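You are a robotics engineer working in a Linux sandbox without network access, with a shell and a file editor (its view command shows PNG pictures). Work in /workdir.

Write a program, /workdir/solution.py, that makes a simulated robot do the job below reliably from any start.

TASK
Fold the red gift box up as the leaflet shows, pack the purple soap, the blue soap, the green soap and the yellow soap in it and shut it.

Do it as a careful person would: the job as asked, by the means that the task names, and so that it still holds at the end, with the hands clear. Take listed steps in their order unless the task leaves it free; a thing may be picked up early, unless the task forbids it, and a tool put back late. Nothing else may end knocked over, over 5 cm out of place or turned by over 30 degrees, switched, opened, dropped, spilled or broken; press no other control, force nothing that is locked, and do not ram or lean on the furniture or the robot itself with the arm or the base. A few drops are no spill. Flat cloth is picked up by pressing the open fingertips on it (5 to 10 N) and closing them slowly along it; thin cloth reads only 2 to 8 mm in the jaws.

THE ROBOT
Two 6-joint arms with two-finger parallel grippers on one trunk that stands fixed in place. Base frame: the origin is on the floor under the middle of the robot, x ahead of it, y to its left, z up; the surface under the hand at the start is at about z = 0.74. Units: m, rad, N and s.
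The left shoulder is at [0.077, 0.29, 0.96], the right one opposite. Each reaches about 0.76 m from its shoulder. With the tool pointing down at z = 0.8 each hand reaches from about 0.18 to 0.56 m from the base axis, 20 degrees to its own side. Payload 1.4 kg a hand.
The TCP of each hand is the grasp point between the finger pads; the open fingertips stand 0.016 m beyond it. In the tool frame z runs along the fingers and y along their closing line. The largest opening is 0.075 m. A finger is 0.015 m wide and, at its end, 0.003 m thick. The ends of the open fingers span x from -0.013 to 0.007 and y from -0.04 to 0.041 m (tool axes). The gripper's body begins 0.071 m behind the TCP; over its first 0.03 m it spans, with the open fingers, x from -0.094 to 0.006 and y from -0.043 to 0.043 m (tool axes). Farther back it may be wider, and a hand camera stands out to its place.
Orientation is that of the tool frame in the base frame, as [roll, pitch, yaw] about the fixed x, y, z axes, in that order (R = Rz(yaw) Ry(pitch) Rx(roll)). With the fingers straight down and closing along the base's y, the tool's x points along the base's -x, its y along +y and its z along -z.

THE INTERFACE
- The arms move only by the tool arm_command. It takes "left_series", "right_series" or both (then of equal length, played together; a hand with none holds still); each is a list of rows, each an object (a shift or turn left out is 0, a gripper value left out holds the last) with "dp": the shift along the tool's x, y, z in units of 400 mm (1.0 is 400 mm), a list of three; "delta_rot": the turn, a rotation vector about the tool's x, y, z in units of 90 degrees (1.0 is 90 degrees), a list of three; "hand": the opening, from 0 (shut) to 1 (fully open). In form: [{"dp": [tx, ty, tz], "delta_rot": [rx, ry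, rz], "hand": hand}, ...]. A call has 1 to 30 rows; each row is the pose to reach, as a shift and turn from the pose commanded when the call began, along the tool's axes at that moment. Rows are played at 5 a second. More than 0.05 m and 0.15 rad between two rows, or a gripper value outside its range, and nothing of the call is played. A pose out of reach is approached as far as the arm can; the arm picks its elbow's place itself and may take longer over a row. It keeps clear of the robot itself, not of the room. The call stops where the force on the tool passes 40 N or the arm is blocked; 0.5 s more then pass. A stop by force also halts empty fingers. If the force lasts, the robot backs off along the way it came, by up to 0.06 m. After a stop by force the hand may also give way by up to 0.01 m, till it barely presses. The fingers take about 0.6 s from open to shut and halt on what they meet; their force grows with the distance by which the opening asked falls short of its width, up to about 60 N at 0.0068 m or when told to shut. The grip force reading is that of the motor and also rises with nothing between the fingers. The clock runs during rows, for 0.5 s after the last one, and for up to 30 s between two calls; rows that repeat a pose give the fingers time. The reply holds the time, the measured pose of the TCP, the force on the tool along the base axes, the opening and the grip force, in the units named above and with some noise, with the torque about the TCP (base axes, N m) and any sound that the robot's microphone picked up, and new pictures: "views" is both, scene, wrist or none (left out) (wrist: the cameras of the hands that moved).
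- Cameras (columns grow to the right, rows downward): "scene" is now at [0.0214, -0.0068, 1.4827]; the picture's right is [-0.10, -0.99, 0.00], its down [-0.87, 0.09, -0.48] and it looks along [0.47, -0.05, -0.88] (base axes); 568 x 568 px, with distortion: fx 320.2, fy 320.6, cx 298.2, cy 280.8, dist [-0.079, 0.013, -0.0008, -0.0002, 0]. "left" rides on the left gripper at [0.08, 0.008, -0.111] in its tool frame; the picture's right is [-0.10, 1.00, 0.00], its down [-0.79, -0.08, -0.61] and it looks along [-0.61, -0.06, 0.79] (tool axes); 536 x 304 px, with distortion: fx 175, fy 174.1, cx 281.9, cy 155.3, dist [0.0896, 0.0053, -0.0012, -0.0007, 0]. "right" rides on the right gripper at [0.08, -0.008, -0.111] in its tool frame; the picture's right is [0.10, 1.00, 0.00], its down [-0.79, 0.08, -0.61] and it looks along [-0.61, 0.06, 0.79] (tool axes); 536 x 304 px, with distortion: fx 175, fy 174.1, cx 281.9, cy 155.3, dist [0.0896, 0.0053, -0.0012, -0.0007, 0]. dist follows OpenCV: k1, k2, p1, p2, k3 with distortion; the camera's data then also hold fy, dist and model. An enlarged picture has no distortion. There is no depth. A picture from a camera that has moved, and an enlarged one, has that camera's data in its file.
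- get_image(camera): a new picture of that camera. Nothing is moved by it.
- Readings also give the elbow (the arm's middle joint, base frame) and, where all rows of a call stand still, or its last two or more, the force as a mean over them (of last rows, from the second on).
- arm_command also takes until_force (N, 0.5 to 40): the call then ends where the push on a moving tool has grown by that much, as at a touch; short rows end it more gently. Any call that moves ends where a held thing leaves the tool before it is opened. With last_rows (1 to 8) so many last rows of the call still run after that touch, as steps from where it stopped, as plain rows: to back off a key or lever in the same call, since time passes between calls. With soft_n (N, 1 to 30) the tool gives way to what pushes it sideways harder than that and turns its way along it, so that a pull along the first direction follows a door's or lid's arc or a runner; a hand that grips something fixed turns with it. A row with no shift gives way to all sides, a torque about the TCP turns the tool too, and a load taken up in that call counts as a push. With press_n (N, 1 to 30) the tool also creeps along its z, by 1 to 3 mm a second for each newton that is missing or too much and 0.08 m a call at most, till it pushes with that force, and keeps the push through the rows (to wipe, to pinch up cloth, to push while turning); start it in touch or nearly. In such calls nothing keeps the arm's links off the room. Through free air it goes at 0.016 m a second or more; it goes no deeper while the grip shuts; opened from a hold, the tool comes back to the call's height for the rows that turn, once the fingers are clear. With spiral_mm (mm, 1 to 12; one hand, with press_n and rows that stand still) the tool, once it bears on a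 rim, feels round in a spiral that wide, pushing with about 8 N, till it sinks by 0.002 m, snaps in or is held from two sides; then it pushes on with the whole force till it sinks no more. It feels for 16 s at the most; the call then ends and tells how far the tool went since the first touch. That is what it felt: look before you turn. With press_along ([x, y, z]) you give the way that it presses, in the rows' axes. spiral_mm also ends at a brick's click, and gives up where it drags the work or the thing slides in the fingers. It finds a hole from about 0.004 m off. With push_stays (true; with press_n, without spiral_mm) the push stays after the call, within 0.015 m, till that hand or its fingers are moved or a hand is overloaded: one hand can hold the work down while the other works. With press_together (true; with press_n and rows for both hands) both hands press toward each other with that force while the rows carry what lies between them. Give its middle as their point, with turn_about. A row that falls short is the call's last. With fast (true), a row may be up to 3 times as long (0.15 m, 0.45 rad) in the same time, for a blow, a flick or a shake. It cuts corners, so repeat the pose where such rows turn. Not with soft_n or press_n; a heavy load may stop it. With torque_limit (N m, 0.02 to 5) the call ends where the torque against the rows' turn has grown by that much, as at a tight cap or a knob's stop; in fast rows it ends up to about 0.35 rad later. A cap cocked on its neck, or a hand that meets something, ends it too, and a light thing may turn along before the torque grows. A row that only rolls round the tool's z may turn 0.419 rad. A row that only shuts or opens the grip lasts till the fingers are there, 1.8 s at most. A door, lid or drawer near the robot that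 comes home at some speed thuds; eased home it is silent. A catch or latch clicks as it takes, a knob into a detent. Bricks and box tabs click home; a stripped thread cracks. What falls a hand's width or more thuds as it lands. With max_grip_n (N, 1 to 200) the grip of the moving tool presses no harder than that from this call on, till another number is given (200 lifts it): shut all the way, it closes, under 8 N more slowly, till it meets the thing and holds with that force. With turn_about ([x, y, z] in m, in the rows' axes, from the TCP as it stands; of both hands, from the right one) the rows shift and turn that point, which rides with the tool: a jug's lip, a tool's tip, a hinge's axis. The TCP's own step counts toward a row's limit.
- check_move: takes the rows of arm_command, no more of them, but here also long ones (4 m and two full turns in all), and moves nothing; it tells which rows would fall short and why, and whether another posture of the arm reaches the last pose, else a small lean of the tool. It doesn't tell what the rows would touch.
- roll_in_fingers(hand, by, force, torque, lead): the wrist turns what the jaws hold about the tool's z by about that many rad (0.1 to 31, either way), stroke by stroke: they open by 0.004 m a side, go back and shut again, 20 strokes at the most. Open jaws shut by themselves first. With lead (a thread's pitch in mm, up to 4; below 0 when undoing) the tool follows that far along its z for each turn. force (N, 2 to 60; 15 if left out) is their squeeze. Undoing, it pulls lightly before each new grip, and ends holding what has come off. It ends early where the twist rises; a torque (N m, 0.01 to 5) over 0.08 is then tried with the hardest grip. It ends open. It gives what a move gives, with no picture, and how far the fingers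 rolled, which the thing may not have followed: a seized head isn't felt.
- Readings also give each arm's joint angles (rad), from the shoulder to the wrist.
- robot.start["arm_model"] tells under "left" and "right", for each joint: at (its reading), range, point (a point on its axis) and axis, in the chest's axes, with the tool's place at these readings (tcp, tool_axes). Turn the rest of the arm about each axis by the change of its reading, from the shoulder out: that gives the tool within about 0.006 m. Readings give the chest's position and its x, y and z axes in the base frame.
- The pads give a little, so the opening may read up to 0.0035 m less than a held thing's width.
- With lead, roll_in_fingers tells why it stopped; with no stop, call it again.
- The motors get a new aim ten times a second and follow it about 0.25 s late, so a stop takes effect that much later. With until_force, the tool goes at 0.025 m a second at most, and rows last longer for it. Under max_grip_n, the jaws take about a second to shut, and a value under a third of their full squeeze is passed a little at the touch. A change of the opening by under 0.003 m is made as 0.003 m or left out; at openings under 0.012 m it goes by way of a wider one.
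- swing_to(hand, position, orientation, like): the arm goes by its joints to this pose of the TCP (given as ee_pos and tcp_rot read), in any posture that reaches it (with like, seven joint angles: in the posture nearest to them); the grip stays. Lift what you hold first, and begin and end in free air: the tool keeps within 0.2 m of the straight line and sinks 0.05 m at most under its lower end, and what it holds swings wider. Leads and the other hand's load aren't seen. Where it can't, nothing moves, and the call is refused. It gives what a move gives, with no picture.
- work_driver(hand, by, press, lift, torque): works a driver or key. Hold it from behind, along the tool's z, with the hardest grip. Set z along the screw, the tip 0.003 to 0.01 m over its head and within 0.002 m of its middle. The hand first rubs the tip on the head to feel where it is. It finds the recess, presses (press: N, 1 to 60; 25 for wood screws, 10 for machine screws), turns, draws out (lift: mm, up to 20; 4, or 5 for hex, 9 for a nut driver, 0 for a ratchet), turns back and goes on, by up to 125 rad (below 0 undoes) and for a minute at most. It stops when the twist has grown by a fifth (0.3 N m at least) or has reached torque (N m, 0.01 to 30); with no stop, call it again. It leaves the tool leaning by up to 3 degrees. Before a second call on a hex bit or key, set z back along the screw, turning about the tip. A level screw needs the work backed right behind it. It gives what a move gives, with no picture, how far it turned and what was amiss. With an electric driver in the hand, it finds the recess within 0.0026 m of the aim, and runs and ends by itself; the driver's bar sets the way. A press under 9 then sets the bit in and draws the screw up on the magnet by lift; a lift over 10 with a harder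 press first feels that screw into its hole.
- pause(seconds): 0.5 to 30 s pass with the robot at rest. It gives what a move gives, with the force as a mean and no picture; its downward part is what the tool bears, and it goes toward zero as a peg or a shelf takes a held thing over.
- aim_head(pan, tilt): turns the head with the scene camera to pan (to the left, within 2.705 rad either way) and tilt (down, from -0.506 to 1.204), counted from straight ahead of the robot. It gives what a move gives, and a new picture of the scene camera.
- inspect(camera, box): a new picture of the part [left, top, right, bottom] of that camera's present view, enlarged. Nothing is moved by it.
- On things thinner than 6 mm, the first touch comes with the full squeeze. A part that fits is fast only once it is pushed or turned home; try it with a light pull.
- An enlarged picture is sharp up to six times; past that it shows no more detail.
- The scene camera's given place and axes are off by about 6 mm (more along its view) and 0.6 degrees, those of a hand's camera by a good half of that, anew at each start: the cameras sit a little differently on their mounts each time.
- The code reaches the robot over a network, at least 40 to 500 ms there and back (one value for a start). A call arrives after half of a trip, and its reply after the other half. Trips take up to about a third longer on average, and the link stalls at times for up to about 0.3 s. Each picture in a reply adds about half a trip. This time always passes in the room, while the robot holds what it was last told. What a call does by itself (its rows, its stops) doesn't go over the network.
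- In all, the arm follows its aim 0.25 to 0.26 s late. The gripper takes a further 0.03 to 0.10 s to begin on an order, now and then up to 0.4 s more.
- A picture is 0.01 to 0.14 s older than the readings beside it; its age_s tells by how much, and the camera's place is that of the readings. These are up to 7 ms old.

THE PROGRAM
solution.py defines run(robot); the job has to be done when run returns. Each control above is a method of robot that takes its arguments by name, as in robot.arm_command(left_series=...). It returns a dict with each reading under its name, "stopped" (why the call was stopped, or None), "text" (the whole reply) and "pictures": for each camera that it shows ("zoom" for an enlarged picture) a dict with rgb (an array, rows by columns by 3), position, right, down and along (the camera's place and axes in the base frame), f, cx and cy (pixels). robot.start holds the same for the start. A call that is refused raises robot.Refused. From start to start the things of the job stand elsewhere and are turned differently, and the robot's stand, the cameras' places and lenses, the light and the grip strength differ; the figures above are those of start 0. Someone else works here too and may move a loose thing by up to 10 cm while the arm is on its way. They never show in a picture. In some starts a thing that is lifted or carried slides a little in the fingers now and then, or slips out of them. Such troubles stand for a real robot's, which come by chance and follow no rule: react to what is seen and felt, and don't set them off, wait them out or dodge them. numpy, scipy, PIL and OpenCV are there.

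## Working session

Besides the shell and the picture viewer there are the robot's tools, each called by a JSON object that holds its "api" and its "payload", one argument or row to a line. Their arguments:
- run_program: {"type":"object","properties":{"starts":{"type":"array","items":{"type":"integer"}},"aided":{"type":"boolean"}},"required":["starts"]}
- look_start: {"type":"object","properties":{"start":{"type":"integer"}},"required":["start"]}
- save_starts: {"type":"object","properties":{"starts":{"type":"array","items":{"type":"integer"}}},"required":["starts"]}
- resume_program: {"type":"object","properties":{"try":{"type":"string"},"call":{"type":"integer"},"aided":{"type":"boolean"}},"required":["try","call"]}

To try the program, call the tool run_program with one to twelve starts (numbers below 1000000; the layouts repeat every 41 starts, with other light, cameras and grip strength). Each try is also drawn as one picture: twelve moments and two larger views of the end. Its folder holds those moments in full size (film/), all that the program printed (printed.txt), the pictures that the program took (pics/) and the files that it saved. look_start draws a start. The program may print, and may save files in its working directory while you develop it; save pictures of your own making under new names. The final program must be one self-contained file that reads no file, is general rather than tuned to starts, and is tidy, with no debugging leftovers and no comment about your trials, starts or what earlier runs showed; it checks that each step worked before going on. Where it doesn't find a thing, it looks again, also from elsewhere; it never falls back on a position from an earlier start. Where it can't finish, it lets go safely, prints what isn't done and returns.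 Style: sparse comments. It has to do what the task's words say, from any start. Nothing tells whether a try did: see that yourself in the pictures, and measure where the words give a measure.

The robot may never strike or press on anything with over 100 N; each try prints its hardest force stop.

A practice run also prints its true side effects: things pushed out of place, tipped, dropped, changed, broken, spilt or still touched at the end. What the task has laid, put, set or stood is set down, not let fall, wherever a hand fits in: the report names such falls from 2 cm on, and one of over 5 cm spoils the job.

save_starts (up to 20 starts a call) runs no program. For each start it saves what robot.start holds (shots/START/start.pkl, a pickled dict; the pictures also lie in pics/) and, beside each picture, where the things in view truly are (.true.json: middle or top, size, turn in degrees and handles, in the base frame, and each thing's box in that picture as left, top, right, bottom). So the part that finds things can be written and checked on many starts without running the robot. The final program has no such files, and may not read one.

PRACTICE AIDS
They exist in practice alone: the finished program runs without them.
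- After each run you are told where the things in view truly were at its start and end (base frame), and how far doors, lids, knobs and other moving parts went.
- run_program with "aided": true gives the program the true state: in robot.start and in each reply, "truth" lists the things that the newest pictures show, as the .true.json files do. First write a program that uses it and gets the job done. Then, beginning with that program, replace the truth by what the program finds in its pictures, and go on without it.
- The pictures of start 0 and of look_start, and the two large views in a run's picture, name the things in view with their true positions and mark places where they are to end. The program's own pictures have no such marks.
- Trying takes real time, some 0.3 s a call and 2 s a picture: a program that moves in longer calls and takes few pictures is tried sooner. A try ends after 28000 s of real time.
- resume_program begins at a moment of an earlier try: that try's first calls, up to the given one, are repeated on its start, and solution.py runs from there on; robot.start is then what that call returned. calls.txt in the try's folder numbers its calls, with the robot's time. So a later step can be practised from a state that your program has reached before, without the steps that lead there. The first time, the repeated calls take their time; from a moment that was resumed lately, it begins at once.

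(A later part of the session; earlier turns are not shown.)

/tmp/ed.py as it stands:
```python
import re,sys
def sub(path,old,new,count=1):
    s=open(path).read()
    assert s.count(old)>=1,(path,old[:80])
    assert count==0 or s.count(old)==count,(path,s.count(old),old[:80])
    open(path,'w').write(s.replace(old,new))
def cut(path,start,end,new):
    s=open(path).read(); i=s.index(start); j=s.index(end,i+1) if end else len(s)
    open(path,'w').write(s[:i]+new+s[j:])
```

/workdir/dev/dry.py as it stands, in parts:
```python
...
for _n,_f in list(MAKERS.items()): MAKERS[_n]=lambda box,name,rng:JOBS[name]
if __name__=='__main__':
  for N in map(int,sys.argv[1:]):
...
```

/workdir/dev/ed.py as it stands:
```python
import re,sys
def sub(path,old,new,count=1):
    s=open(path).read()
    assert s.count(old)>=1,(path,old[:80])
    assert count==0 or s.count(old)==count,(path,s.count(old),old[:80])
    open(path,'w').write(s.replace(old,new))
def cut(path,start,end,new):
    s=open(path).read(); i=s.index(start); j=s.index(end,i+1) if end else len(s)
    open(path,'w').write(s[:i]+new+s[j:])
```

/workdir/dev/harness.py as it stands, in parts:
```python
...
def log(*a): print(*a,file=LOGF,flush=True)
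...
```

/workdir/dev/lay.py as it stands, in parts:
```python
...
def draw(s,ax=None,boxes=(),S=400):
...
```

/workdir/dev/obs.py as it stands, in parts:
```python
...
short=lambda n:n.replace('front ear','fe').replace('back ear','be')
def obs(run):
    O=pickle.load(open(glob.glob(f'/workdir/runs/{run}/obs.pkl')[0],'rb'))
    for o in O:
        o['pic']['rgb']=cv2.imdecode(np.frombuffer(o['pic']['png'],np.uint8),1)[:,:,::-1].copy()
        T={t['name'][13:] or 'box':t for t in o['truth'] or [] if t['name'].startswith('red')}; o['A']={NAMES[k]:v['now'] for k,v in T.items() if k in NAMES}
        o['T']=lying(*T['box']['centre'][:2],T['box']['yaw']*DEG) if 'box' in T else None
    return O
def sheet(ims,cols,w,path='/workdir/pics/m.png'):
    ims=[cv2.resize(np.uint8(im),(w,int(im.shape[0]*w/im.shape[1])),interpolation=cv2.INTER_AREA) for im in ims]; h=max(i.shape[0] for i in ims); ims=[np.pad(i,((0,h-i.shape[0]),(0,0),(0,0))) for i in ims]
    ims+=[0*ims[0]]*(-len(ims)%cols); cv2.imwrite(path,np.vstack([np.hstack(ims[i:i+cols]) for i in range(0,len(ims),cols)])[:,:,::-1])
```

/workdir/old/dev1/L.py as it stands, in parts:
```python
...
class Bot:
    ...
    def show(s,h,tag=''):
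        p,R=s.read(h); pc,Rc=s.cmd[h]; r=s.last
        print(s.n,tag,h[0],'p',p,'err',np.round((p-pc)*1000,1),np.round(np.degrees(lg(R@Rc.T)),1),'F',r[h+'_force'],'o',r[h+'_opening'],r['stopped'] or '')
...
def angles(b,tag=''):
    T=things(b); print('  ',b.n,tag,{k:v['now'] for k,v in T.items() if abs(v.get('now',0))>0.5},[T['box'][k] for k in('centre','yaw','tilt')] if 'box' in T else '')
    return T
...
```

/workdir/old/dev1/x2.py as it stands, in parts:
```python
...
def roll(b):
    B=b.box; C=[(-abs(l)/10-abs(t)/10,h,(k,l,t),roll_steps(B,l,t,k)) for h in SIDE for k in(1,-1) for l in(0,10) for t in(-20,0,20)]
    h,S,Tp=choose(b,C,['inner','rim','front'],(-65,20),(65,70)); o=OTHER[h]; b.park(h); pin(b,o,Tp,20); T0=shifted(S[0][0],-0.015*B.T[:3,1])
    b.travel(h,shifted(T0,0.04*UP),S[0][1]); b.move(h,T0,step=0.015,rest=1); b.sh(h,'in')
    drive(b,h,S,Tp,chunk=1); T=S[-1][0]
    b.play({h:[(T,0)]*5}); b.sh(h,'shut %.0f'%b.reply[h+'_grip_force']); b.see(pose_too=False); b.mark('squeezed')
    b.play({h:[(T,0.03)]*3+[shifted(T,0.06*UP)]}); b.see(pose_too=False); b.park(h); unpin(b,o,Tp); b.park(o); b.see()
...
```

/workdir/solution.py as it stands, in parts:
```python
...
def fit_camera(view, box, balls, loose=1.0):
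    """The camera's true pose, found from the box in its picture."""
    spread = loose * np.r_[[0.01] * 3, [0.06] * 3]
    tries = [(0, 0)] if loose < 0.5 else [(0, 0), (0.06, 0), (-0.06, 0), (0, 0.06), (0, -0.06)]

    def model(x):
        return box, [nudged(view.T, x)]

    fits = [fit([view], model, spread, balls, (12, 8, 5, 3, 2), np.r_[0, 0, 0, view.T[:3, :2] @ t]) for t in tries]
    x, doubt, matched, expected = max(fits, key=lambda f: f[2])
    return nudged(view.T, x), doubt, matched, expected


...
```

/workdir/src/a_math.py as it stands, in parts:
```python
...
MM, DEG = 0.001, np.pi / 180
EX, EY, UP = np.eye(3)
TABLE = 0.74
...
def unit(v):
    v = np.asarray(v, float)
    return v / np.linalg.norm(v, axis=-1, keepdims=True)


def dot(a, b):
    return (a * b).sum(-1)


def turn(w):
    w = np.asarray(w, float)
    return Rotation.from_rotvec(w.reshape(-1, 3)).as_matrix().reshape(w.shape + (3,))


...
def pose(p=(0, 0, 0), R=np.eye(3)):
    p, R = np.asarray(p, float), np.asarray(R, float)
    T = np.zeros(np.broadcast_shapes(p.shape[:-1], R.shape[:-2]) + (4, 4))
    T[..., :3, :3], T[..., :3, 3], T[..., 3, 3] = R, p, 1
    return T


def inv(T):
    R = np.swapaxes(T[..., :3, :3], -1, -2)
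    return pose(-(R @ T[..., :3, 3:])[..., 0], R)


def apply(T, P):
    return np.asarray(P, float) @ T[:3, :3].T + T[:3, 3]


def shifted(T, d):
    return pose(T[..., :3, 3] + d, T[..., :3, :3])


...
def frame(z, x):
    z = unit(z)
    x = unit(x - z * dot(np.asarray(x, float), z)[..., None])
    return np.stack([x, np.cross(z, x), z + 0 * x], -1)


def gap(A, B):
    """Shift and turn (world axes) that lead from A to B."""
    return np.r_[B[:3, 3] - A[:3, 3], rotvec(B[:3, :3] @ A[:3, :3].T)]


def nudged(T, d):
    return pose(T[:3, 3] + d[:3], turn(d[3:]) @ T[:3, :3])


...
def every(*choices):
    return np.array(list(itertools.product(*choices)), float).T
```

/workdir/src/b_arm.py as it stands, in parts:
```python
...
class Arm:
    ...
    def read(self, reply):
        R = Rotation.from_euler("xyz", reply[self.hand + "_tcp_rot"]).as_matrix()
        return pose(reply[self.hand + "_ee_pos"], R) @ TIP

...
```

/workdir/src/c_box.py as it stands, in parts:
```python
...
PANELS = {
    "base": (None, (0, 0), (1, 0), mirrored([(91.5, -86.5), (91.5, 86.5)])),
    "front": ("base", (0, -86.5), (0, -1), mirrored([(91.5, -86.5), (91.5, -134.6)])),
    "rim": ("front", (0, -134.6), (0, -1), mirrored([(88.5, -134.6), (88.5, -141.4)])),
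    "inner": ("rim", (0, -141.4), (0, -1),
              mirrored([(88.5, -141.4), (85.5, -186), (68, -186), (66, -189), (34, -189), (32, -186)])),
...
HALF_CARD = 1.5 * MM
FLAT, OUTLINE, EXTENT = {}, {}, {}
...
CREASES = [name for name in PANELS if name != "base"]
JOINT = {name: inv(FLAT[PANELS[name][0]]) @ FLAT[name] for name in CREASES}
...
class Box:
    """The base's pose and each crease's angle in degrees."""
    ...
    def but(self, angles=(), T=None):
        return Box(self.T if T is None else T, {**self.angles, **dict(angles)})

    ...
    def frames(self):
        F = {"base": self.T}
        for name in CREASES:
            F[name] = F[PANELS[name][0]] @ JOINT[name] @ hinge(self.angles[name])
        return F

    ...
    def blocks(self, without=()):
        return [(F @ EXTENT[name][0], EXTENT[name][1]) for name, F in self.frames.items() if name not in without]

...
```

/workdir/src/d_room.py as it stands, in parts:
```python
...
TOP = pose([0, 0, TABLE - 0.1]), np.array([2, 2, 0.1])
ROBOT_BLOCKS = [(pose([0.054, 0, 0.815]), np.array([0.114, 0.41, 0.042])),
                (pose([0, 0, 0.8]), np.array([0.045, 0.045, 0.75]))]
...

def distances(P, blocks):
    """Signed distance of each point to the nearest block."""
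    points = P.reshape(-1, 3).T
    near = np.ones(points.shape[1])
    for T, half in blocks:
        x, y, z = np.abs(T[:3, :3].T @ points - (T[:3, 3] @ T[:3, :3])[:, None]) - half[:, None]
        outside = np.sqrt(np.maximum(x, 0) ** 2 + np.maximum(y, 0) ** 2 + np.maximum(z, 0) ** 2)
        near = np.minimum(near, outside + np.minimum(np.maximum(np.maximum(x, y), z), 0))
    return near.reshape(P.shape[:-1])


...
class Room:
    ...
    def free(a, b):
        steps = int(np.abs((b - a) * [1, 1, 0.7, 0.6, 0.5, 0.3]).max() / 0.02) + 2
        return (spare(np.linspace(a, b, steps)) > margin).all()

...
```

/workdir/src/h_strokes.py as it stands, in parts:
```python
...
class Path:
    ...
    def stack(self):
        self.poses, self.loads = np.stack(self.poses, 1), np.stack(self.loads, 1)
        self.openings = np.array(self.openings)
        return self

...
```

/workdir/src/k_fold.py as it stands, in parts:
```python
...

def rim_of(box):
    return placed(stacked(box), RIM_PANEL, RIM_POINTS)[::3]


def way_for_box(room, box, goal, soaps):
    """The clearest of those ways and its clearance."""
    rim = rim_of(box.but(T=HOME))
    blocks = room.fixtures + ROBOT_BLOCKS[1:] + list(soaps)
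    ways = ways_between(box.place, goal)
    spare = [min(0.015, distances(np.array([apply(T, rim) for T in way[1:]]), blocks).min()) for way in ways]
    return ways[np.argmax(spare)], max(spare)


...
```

View /workdir/pics/m.png

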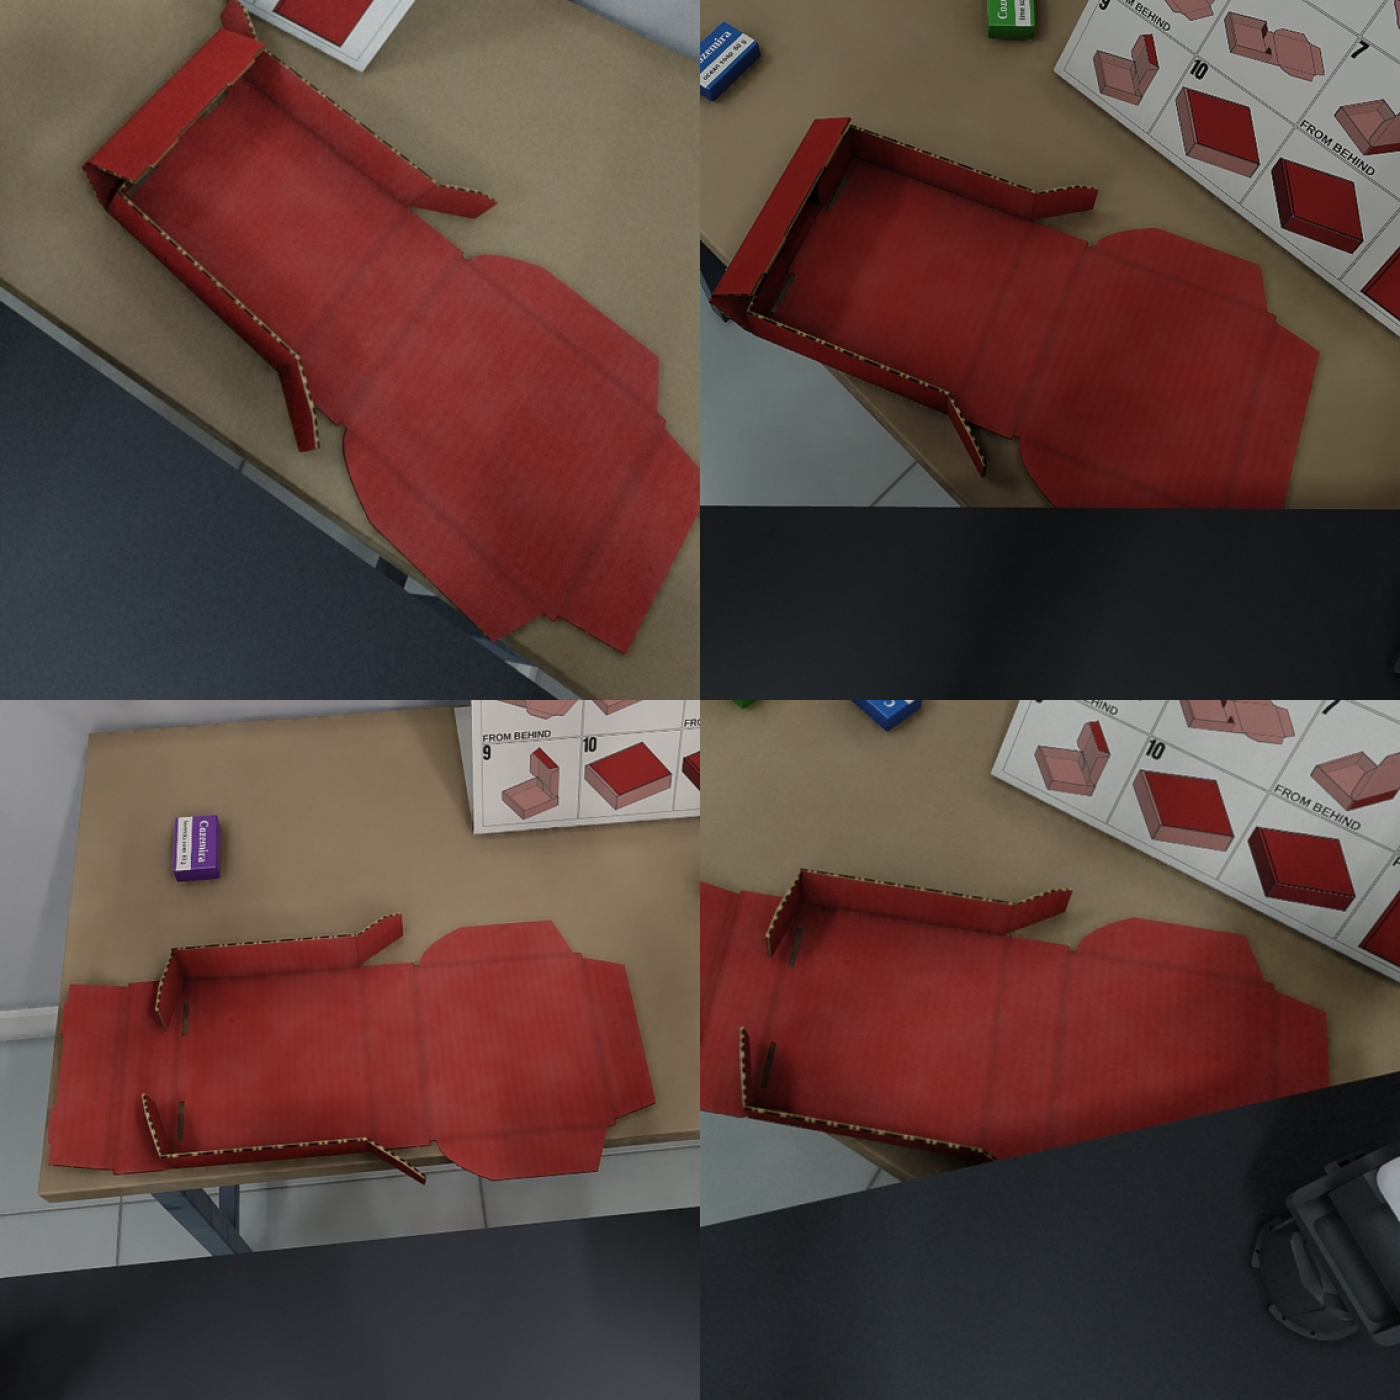

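```bash
cd /workdir && mkdir -p old/src8 && cp src/*.py old/src8/ && cat > src/e_camera.py <<'E'
def camera_pose(picture):
    R = Rotation.from_matrix(np.c_[picture["right"], picture["down"], picture["along"]]).as_matrix()
    return pose(picture["position"], R)


def white_of(picture):
    """The colour in which a camera shows the walls and the floor, which are grey."""
    pixels = picture["rgb"][::4, ::4].reshape(-1, 3) + 4.0
    pixels = pixels[(pixels.sum(1) > np.percentile(pixels.sum(1), 50)) & (pixels.max(1) < 254)]
    tint = np.log(pixels / pixels[:, 1:2])
    tint = tint[np.abs(tint - np.median(tint, 0)).max(1) < 0.08]
    return np.exp(np.median(tint, 0)) if len(tint) else np.ones(3)


def fill(canvas, polygons, value):
    cv2.fillPoly(canvas, np.int32(np.clip(polygons, -9000, 9000) * 16 + 0.5), value, shift=4)


def fill_hull(canvas, pixels, value):
    fill(canvas, cv2.convexHull(np.float32(pixels))[None, :, 0], value)


def block_points(T, half, count=2):
    return apply(T, every(*[np.linspace(-1, 1, count)] * 3).T * half)


class View:
    """A picture with the pose that its camera is believed to have, and what the robot leaves free of it."""

    def __init__(self, picture, T, white, balls=()):
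        self.T = T
        self.f = np.array([picture["f"], picture.get("fy", picture["f"])])
        self.centre = np.array([picture["cx"], picture["cy"]])
        self.dist = np.zeros(5) if picture.get("dist") is None else np.array(picture["dist"], float)
        self.rgb = np.float32((cv2.GaussianBlur(np.float32(picture["rgb"]), (0, 0), 0.6) + 3) / white)
        self.size = np.array(self.rgb.shape[1::-1])
        self.free = self.canvas() + 1
        around = np.arange(12)[:, None] * np.pi / 6
        for *middle, radius in balls:
            ray, radius = middle - T[:3, 3], radius + 0.004
            if ray @ T[:3, 2] > 0.01 and ray @ ray > 1.5 * radius ** 2:
                x, y, _ = frame(ray, T[:3, 0]).T * radius / np.sqrt(1 - radius ** 2 / (ray @ ray))
                fill_hull(self.free, self.project(middle + x * np.cos(around) + y * np.sin(around)), 0)
        self.cover(PLATE, *MOUNTS)

    def canvas(self):
        return np.zeros(self.size[::-1], np.uint8)

    def cover(self, *blocks):
        for block in blocks:
            P = block_points(*block, 9)
            P = P[(P - self.T[:3, 3]) @ self.T[:3, 2] > 0.02]
            if len(P):
                fill_hull(self.free, self.project(P), 0)
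        return self

    def project(self, P, T=None):
        T = self.T if T is None else T
        local = (np.asarray(P, float) - T[:3, 3]) @ T[:3, :3]
        x, y = np.moveaxis(local[..., :2] / np.maximum(local[..., 2:], 0.004), -1, 0)
        k1, k2, p1, p2, k3 = self.dist
        r2 = np.minimum(x * x + y * y, 4)
        s = 1 + r2 * (k1 + r2 * (k2 + r2 * k3))
        return np.stack([x * s + 2 * p1 * x * y + p2 * (r2 + 2 * x * x),
                         y * s + p1 * (r2 + 2 * y * y) + 2 * p2 * x * y], -1) * self.f + self.centre

    def on_plane(self, pixels, z):
        xy = (np.asarray(pixels, float).reshape(-1, 1, 2) - self.centre) / self.f
        xy = cv2.undistortPoints(xy, np.eye(3), self.dist)[:, 0]
        rays = np.c_[xy, np.ones(len(xy))] @ self.T[:3, :3].T
        return self.T[:3, 3] + rays * ((z - self.T[2, 3]) / np.minimum(rays[:, 2:], -1e-3))

    def at(self, image, P):
        """What an image of this view holds at a grid of points; 0 where they aren't seen."""
        return cv2.remap(np.float32(image * self.free), np.float32(self.project(P)), None, cv2.INTER_LINEAR)

    @cached_property
    def tints(self):
        return np.log(self.rgb[..., :2] / self.rgb[..., 1:])

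    @cached_property
    def red(self):
        warm, yellow = np.moveaxis(self.tints, -1, 0)
        return np.clip((0.76 - np.exp(-warm)) / 0.26, 0, 1) * (yellow > -0.45)
E
cat > src/f_see.py <<'E'
def rim_pieces(step=0.012):
    """Short pieces of the panels' outlines: the panel, both ends in its axes, and whether the card is cut there."""
    pieces = []
    for i, name in enumerate(PANELS):
        creases = [JOINT[other] for other in CREASES if PANELS[other][0] == name] + [np.eye(4)] * (name != "base")
        for a, b in zip(OUTLINE[name], np.roll(OUTLINE[name], -1, 0)):
            cut = all(np.abs(apply(inv(J), [a, b])[:, 0]).max() > 1e-4 for J in creases)
            P = np.linspace(a, b, int(np.linalg.norm(b - a) / step) + 2)
            pieces += [(i, ends, cut) for ends in zip(P, P[1:])]
    return (np.array(v) for v in zip(*pieces))


RIM_PANEL, RIM_ENDS, RIM_CUT = rim_pieces()
RIM_FACES = RIM_ENDS[:, [0, 1, 1, 0]] + HALF_CARD * np.outer([1, 1, -1, -1], UP)
RIM_OUT = np.cross(unit(RIM_ENDS[:, 1] - RIM_ENDS[:, 0]), UP)
SLOTS = MM * np.array([[(s * x, y, 1.5) for x, y in ((32, -81.5), (68, -81.5), (68, -77.5), (32, -77.5))] for s in (1, -1)])
MIDDLES, HALVES = (np.array(v) for v in zip(*[(T[:3, 3], half) for T, half in EXTENT.values()]))


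def rim_faces(F):
    return RIM_FACES @ np.swapaxes(F[RIM_PANEL, :3, :3], 1, 2) + F[RIM_PANEL, None, :3, 3]


def rim_of(box):
    return rim_faces(np.array(list(box.frames.values()))).mean(1)


def drawn(view, box, T=None):
    """Where a camera should see red: on the card's faces, but not on its cut edges."""
    T = view.T if T is None else T
    F, eye = np.array(list(box.frames.values())), T[:3, 3]
    faces = np.r_[rim_faces(F), apply(box.T, SLOTS)]
    pixels, canvas = view.project(faces, T), view.canvas()
    eyes = ((eye - F[:, :3, 3])[:, None] @ F[:, :3, :3])[:, 0]
    facing = dot(eyes[RIM_PANEL] - RIM_ENDS[:, 0], RIM_OUT) > 0
    for i, above in enumerate(eyes[:, 2] > 0):
        fill(canvas, pixels[None, :-2][:, RIM_PANEL == i, 0 if above else 3], 255)
    fill(canvas, pixels[:-2][facing & ~RIM_CUT], 255)
    bare = np.r_[facing & RIM_CUT, True, True]
    spots = (faces[bare].mean(1) - F[:, None, :3, 3]) @ F[:, :3, :3]
    rays = eyes[:, None] - spots
    share = -spots[..., 2:] / (rays[..., 2:] + 1e-9)
    covers = (share[..., 0] > 1e-4) & (np.abs(spots + share * rays - MIDDLES[:, None]) < HALVES[:, None]).all(-1)
    fill(canvas, pixels[bare][~covers.any(0)], 70)
    return canvas


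def coarse(image, scale):
    small = cv2.resize(image, None, fx=1 / scale, fy=1 / scale, interpolation=cv2.INTER_AREA)
    return cv2.GaussianBlur(np.float32(small), (5, 5), 0.8).ravel()


class Match:
    """Compares drawings with what some views show."""

    def __init__(self, views, shown):
        self.views = views
        self.shown = [np.uint8(255 * image * view.free) for view, image in zip(views, shown)]

    def look(self, drawings, scale):
        return np.concatenate([coarse(image * view.free, scale) for view, image in zip(self.views, drawings)]) / 255

    def costs(self, candidates, scale):
        shown = self.look(self.shown, scale)
        return np.array([((self.look(drawings, scale) - shown) ** 2).sum() * scale ** 2 for drawings in candidates])

    def fit(self, draw, spread, step, scales, x=None):
        """The numbers for which the drawings match best. A step is what moves them by about a pixel."""
        x = np.zeros(len(spread)) if x is None else x
        for scale in scales:
            shown, drawings = self.look(self.shown, scale), draw(x)
            J = [self.look(draw(x + d), scale) - self.look(draw(x - d), scale) for d in np.diag(step) * scale / 2]
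            fatter = self.look([cv2.morphologyEx(d, cv2.MORPH_GRADIENT, np.ones((3, 3))) for d in drawings], scale)
            J = np.r_[J * (spread / step / scale)[:, None], fatter[None] / 3]
            solve = np.linalg.solve(J @ J.T + np.eye(len(J)) / scale, np.c_[J, np.eye(len(J)) / scale])
            for _ in range(2):
                x = x - (solve @ np.r_[self.look(drawings, scale) - shown, x / spread, 0])[:-1] * spread
                drawings = draw(x)
        return x

    def misfit(self, drawings):
        """The share of the drawings' outlines along which the views show something else."""
        wrong = length = 0
        for view, shown, image in zip(self.views, self.shown, drawings):
            inside = np.uint8(image > 127)
            line = cv2.morphologyEx(inside, cv2.MORPH_GRADIENT, np.ones((2, 2))) * cv2.erode(view.free, np.ones((7, 7))) > 0
            unlike = cv2.morphologyEx(inside ^ np.uint8(shown > 127), cv2.MORPH_OPEN, np.ones((3, 3)))
            wrong, length = wrong + cv2.dilate(unlike, np.ones((5, 5)))[line].sum(), length + line.sum()
        return (wrong + 30) / (length + 30)


def red_in(*views):
    return Match(views, [view.red for view in views])


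def slid(T, x):
    return nudged(T, np.r_[x[:2], 0, 0, 0, x[2]])


def fit_box(match, box, loose, scales):
    """Refines the base's pose and the angles, each as freely as loose says."""
    def changed(x):
        return box.but({name: box.angles[name] + turn for name, turn in zip(loose, x[3:])}, slid(box.T, x))

    spread = np.r_[0.03, 0.03, 0.2, list(loose.values())]
    step = np.r_[MM, MM, 0.005, [{"back": 0.4, "lid": 0.5, "front": 0.8}.get(name, 1.5) for name in loose]]
    return changed(match.fit(lambda x: [drawn(view, changed(x)) for view in match.views], spread, step, scales))


def fit_camera(view, box, loose=1.0):
    """The camera's true pose, found from the box in its picture."""
    middle = view.T[:3, 3] + 0.17 * view.T[:3, 2]

    def moved(x):
        return shifted(nudged(view.T, x), (turn(x[3:]) - np.eye(3)) @ (view.T[:3, 3] - middle))

    match = red_in(view)
    x = match.fit(lambda x: [drawn(view, box, moved(x))], loose * np.repeat([0.015, 0.06], 3), np.repeat([MM, 0.008], 3),
                  (16, 16, 8, 8, 4, 2, 1, 1))
    return moved(x), match.misfit([drawn(view, box, moved(x))])


GRID = 0.005
PLAN = np.stack(np.meshgrid(np.arange(-0.3, 1.1, GRID), np.arange(-1, 1, GRID), [TABLE], indexing="ij"), -1)[:, :, 0]


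def search_box(view, box, turns):
    """Where on the table the box, turned by one of these angles, covers most red."""
    shown, best = view.at(2 * view.red - 1, PLAN), (-np.inf, None)
    patch = np.stack(np.meshgrid(*[np.arange(-72, 73) * GRID] * 2, [-HALF_CARD], indexing="ij"), -1)[:, :, 0] + box.T[:3, 3]
    for angle in turns:
        turned = box.but(T=slid(box.T, [0, 0, angle]))
        shadow = np.zeros(patch.shape[:2], np.uint8)
        for block in turned.blocks():
            fill_hull(shadow, (view.on_plane(view.project(block_points(*block)), TABLE) - patch[0, 0])[:, 1::-1] / GRID, 1)
        score = cv2.filter2D(shown, -1, np.float32(shadow), borderType=cv2.BORDER_CONSTANT)
        if score.max() > best[0]:
            best = (score.max(), pose(PLAN.reshape(-1, 3)[np.argmax(score)] + HALF_CARD * UP, turned.T[:3, :3]))
    return box.but(T=best[1])


def search_angles(match, box, names):
    """The few likeliest sets of angles for these panels."""
    step = (3, 6, 11)[len(names) - 1]
    grid = every(*[np.arange(-51 * ("ear" in name), 120 if len(names) == 1 else 100, step) for name in names]).T
    boxes = [box] + [box.but(zip(names, angles)) for angles in grid]
    costs = match.costs(([drawn(view, X) for view in match.views] for X in boxes), 4)
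    costs[1:] += 0.3 * np.abs(grid - [box.angles[name] for name in names]).sum(1)
    return [boxes[k] for k in np.argsort(costs)[:len(names)]]
E
cat > /tmp/e4.py <<'E'
exec(open('/workdir/dev/ed.py').read())
cut('src/d_room.py','ROBOT_BLOCKS = [','\n\ndef distances','''PLATE = pose([0.054, 0, 0.815]), np.array([0.114, 0.41, 0.042])
MOUNTS = [(pose([0.06, y, 0.9]), np.array([0.05, 0.05, 0.06])) for y in (-0.3, 0.3)]
ROBOT_BLOCKS = [PLATE, (pose([0, 0, 0.8]), np.array([0.045, 0.045, 0.75]))] + MOUNTS
''')
cut('src/k_fold.py','def rim_of(','def way_for_box','')
E
python /tmp/e4.py; export OMP_NUM_THREADS=1 OPENBLAS_NUM_THREADS=1; cat > dev/v1.py <<'E'
exec(open('/workdir/dev/obs.py').read()); import time
def overlay(v,d):
    im=np.clip(v.rgb/np.percentile(v.rgb,98),0,1)**0.8*255*(0.5+0.5*v.free[...,None]); im[cv2.morphologyEx(np.uint8(d>127),cv2.MORPH_GRADIENT,np.ones((2,2)))>0]=(0,255,255); return im
if __name__=='__main__':
  ims=[]
  for run in('073_start26','073_start0'):
    O=obs(run); w=white_of(O[0]['pic']); o=[o for o in O if o['tag']=='box'][-1]; v=View(o['pic'],camera_pose(o['pic']),w,o['balls']); B=Box(*o['prior']).but(o['A'],o['T'])
    t=time.time()
    for i in range(20): d=drawn(v,B.but())
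    print((time.time()-t)/20,len(RIM_PANEL)); t=time.time(); X=fit_box(red_in(v),B,dict.fromkeys(CREASES,5),(8,4,2,2)); print(time.time()-t,gap(B.T,X.T)*1e3,{short(n):(round(X.angles[n]),o['A'].get(n)) for n in CREASES})
    d=drawn(v,X); print(red_in(v).misfit([d])); ims+=[np.repeat(v.red[...,None]*255,3,2),overlay(v,d)]
  sheet(ims,2,700)
E
python dev/v1.py
```

```text
0.0006432414054870605 523
0.19223260879516602 [ -1.349  -0.99    0.      0.      0.    -22.938] {'front': (59, None), 'rim': (73, None), 'inner': (88, None), 'back': (-2, 0.3), 'lid': (3, -0.4), 'flap': (2, 0.0), 'side+': (88, None), 'fe+': (93, None), 'be+': (-36, -38.7), 'wing+': (2, 0.0), 'side-': (87, None), 'fe-': (88, None), 'be-': (-39, None), 'wing-': (-2, 0.1)}
0.23757575757575758
0.0006383299827575683 523
0.1934375762939453 [-3.598  1.261  0.     0.     0.     7.966] {'front': (-3, 0.1), 'rim': (22, 19.8), 'inner': (2, 1.9), 'back': (-5, None), 'lid': (5, -0.0), 'flap': (2, 0.0), 'side+': (83, 83.3), 'fe+': (73, 71.6), 'be+': (-37, -36.4), 'wing+': (2, -0.0), 'side-': (84, 82.0), 'fe-': (80, 79.0), 'be-': (-26, None), 'wing-': (-3, None)}
0.12809597523219815
```

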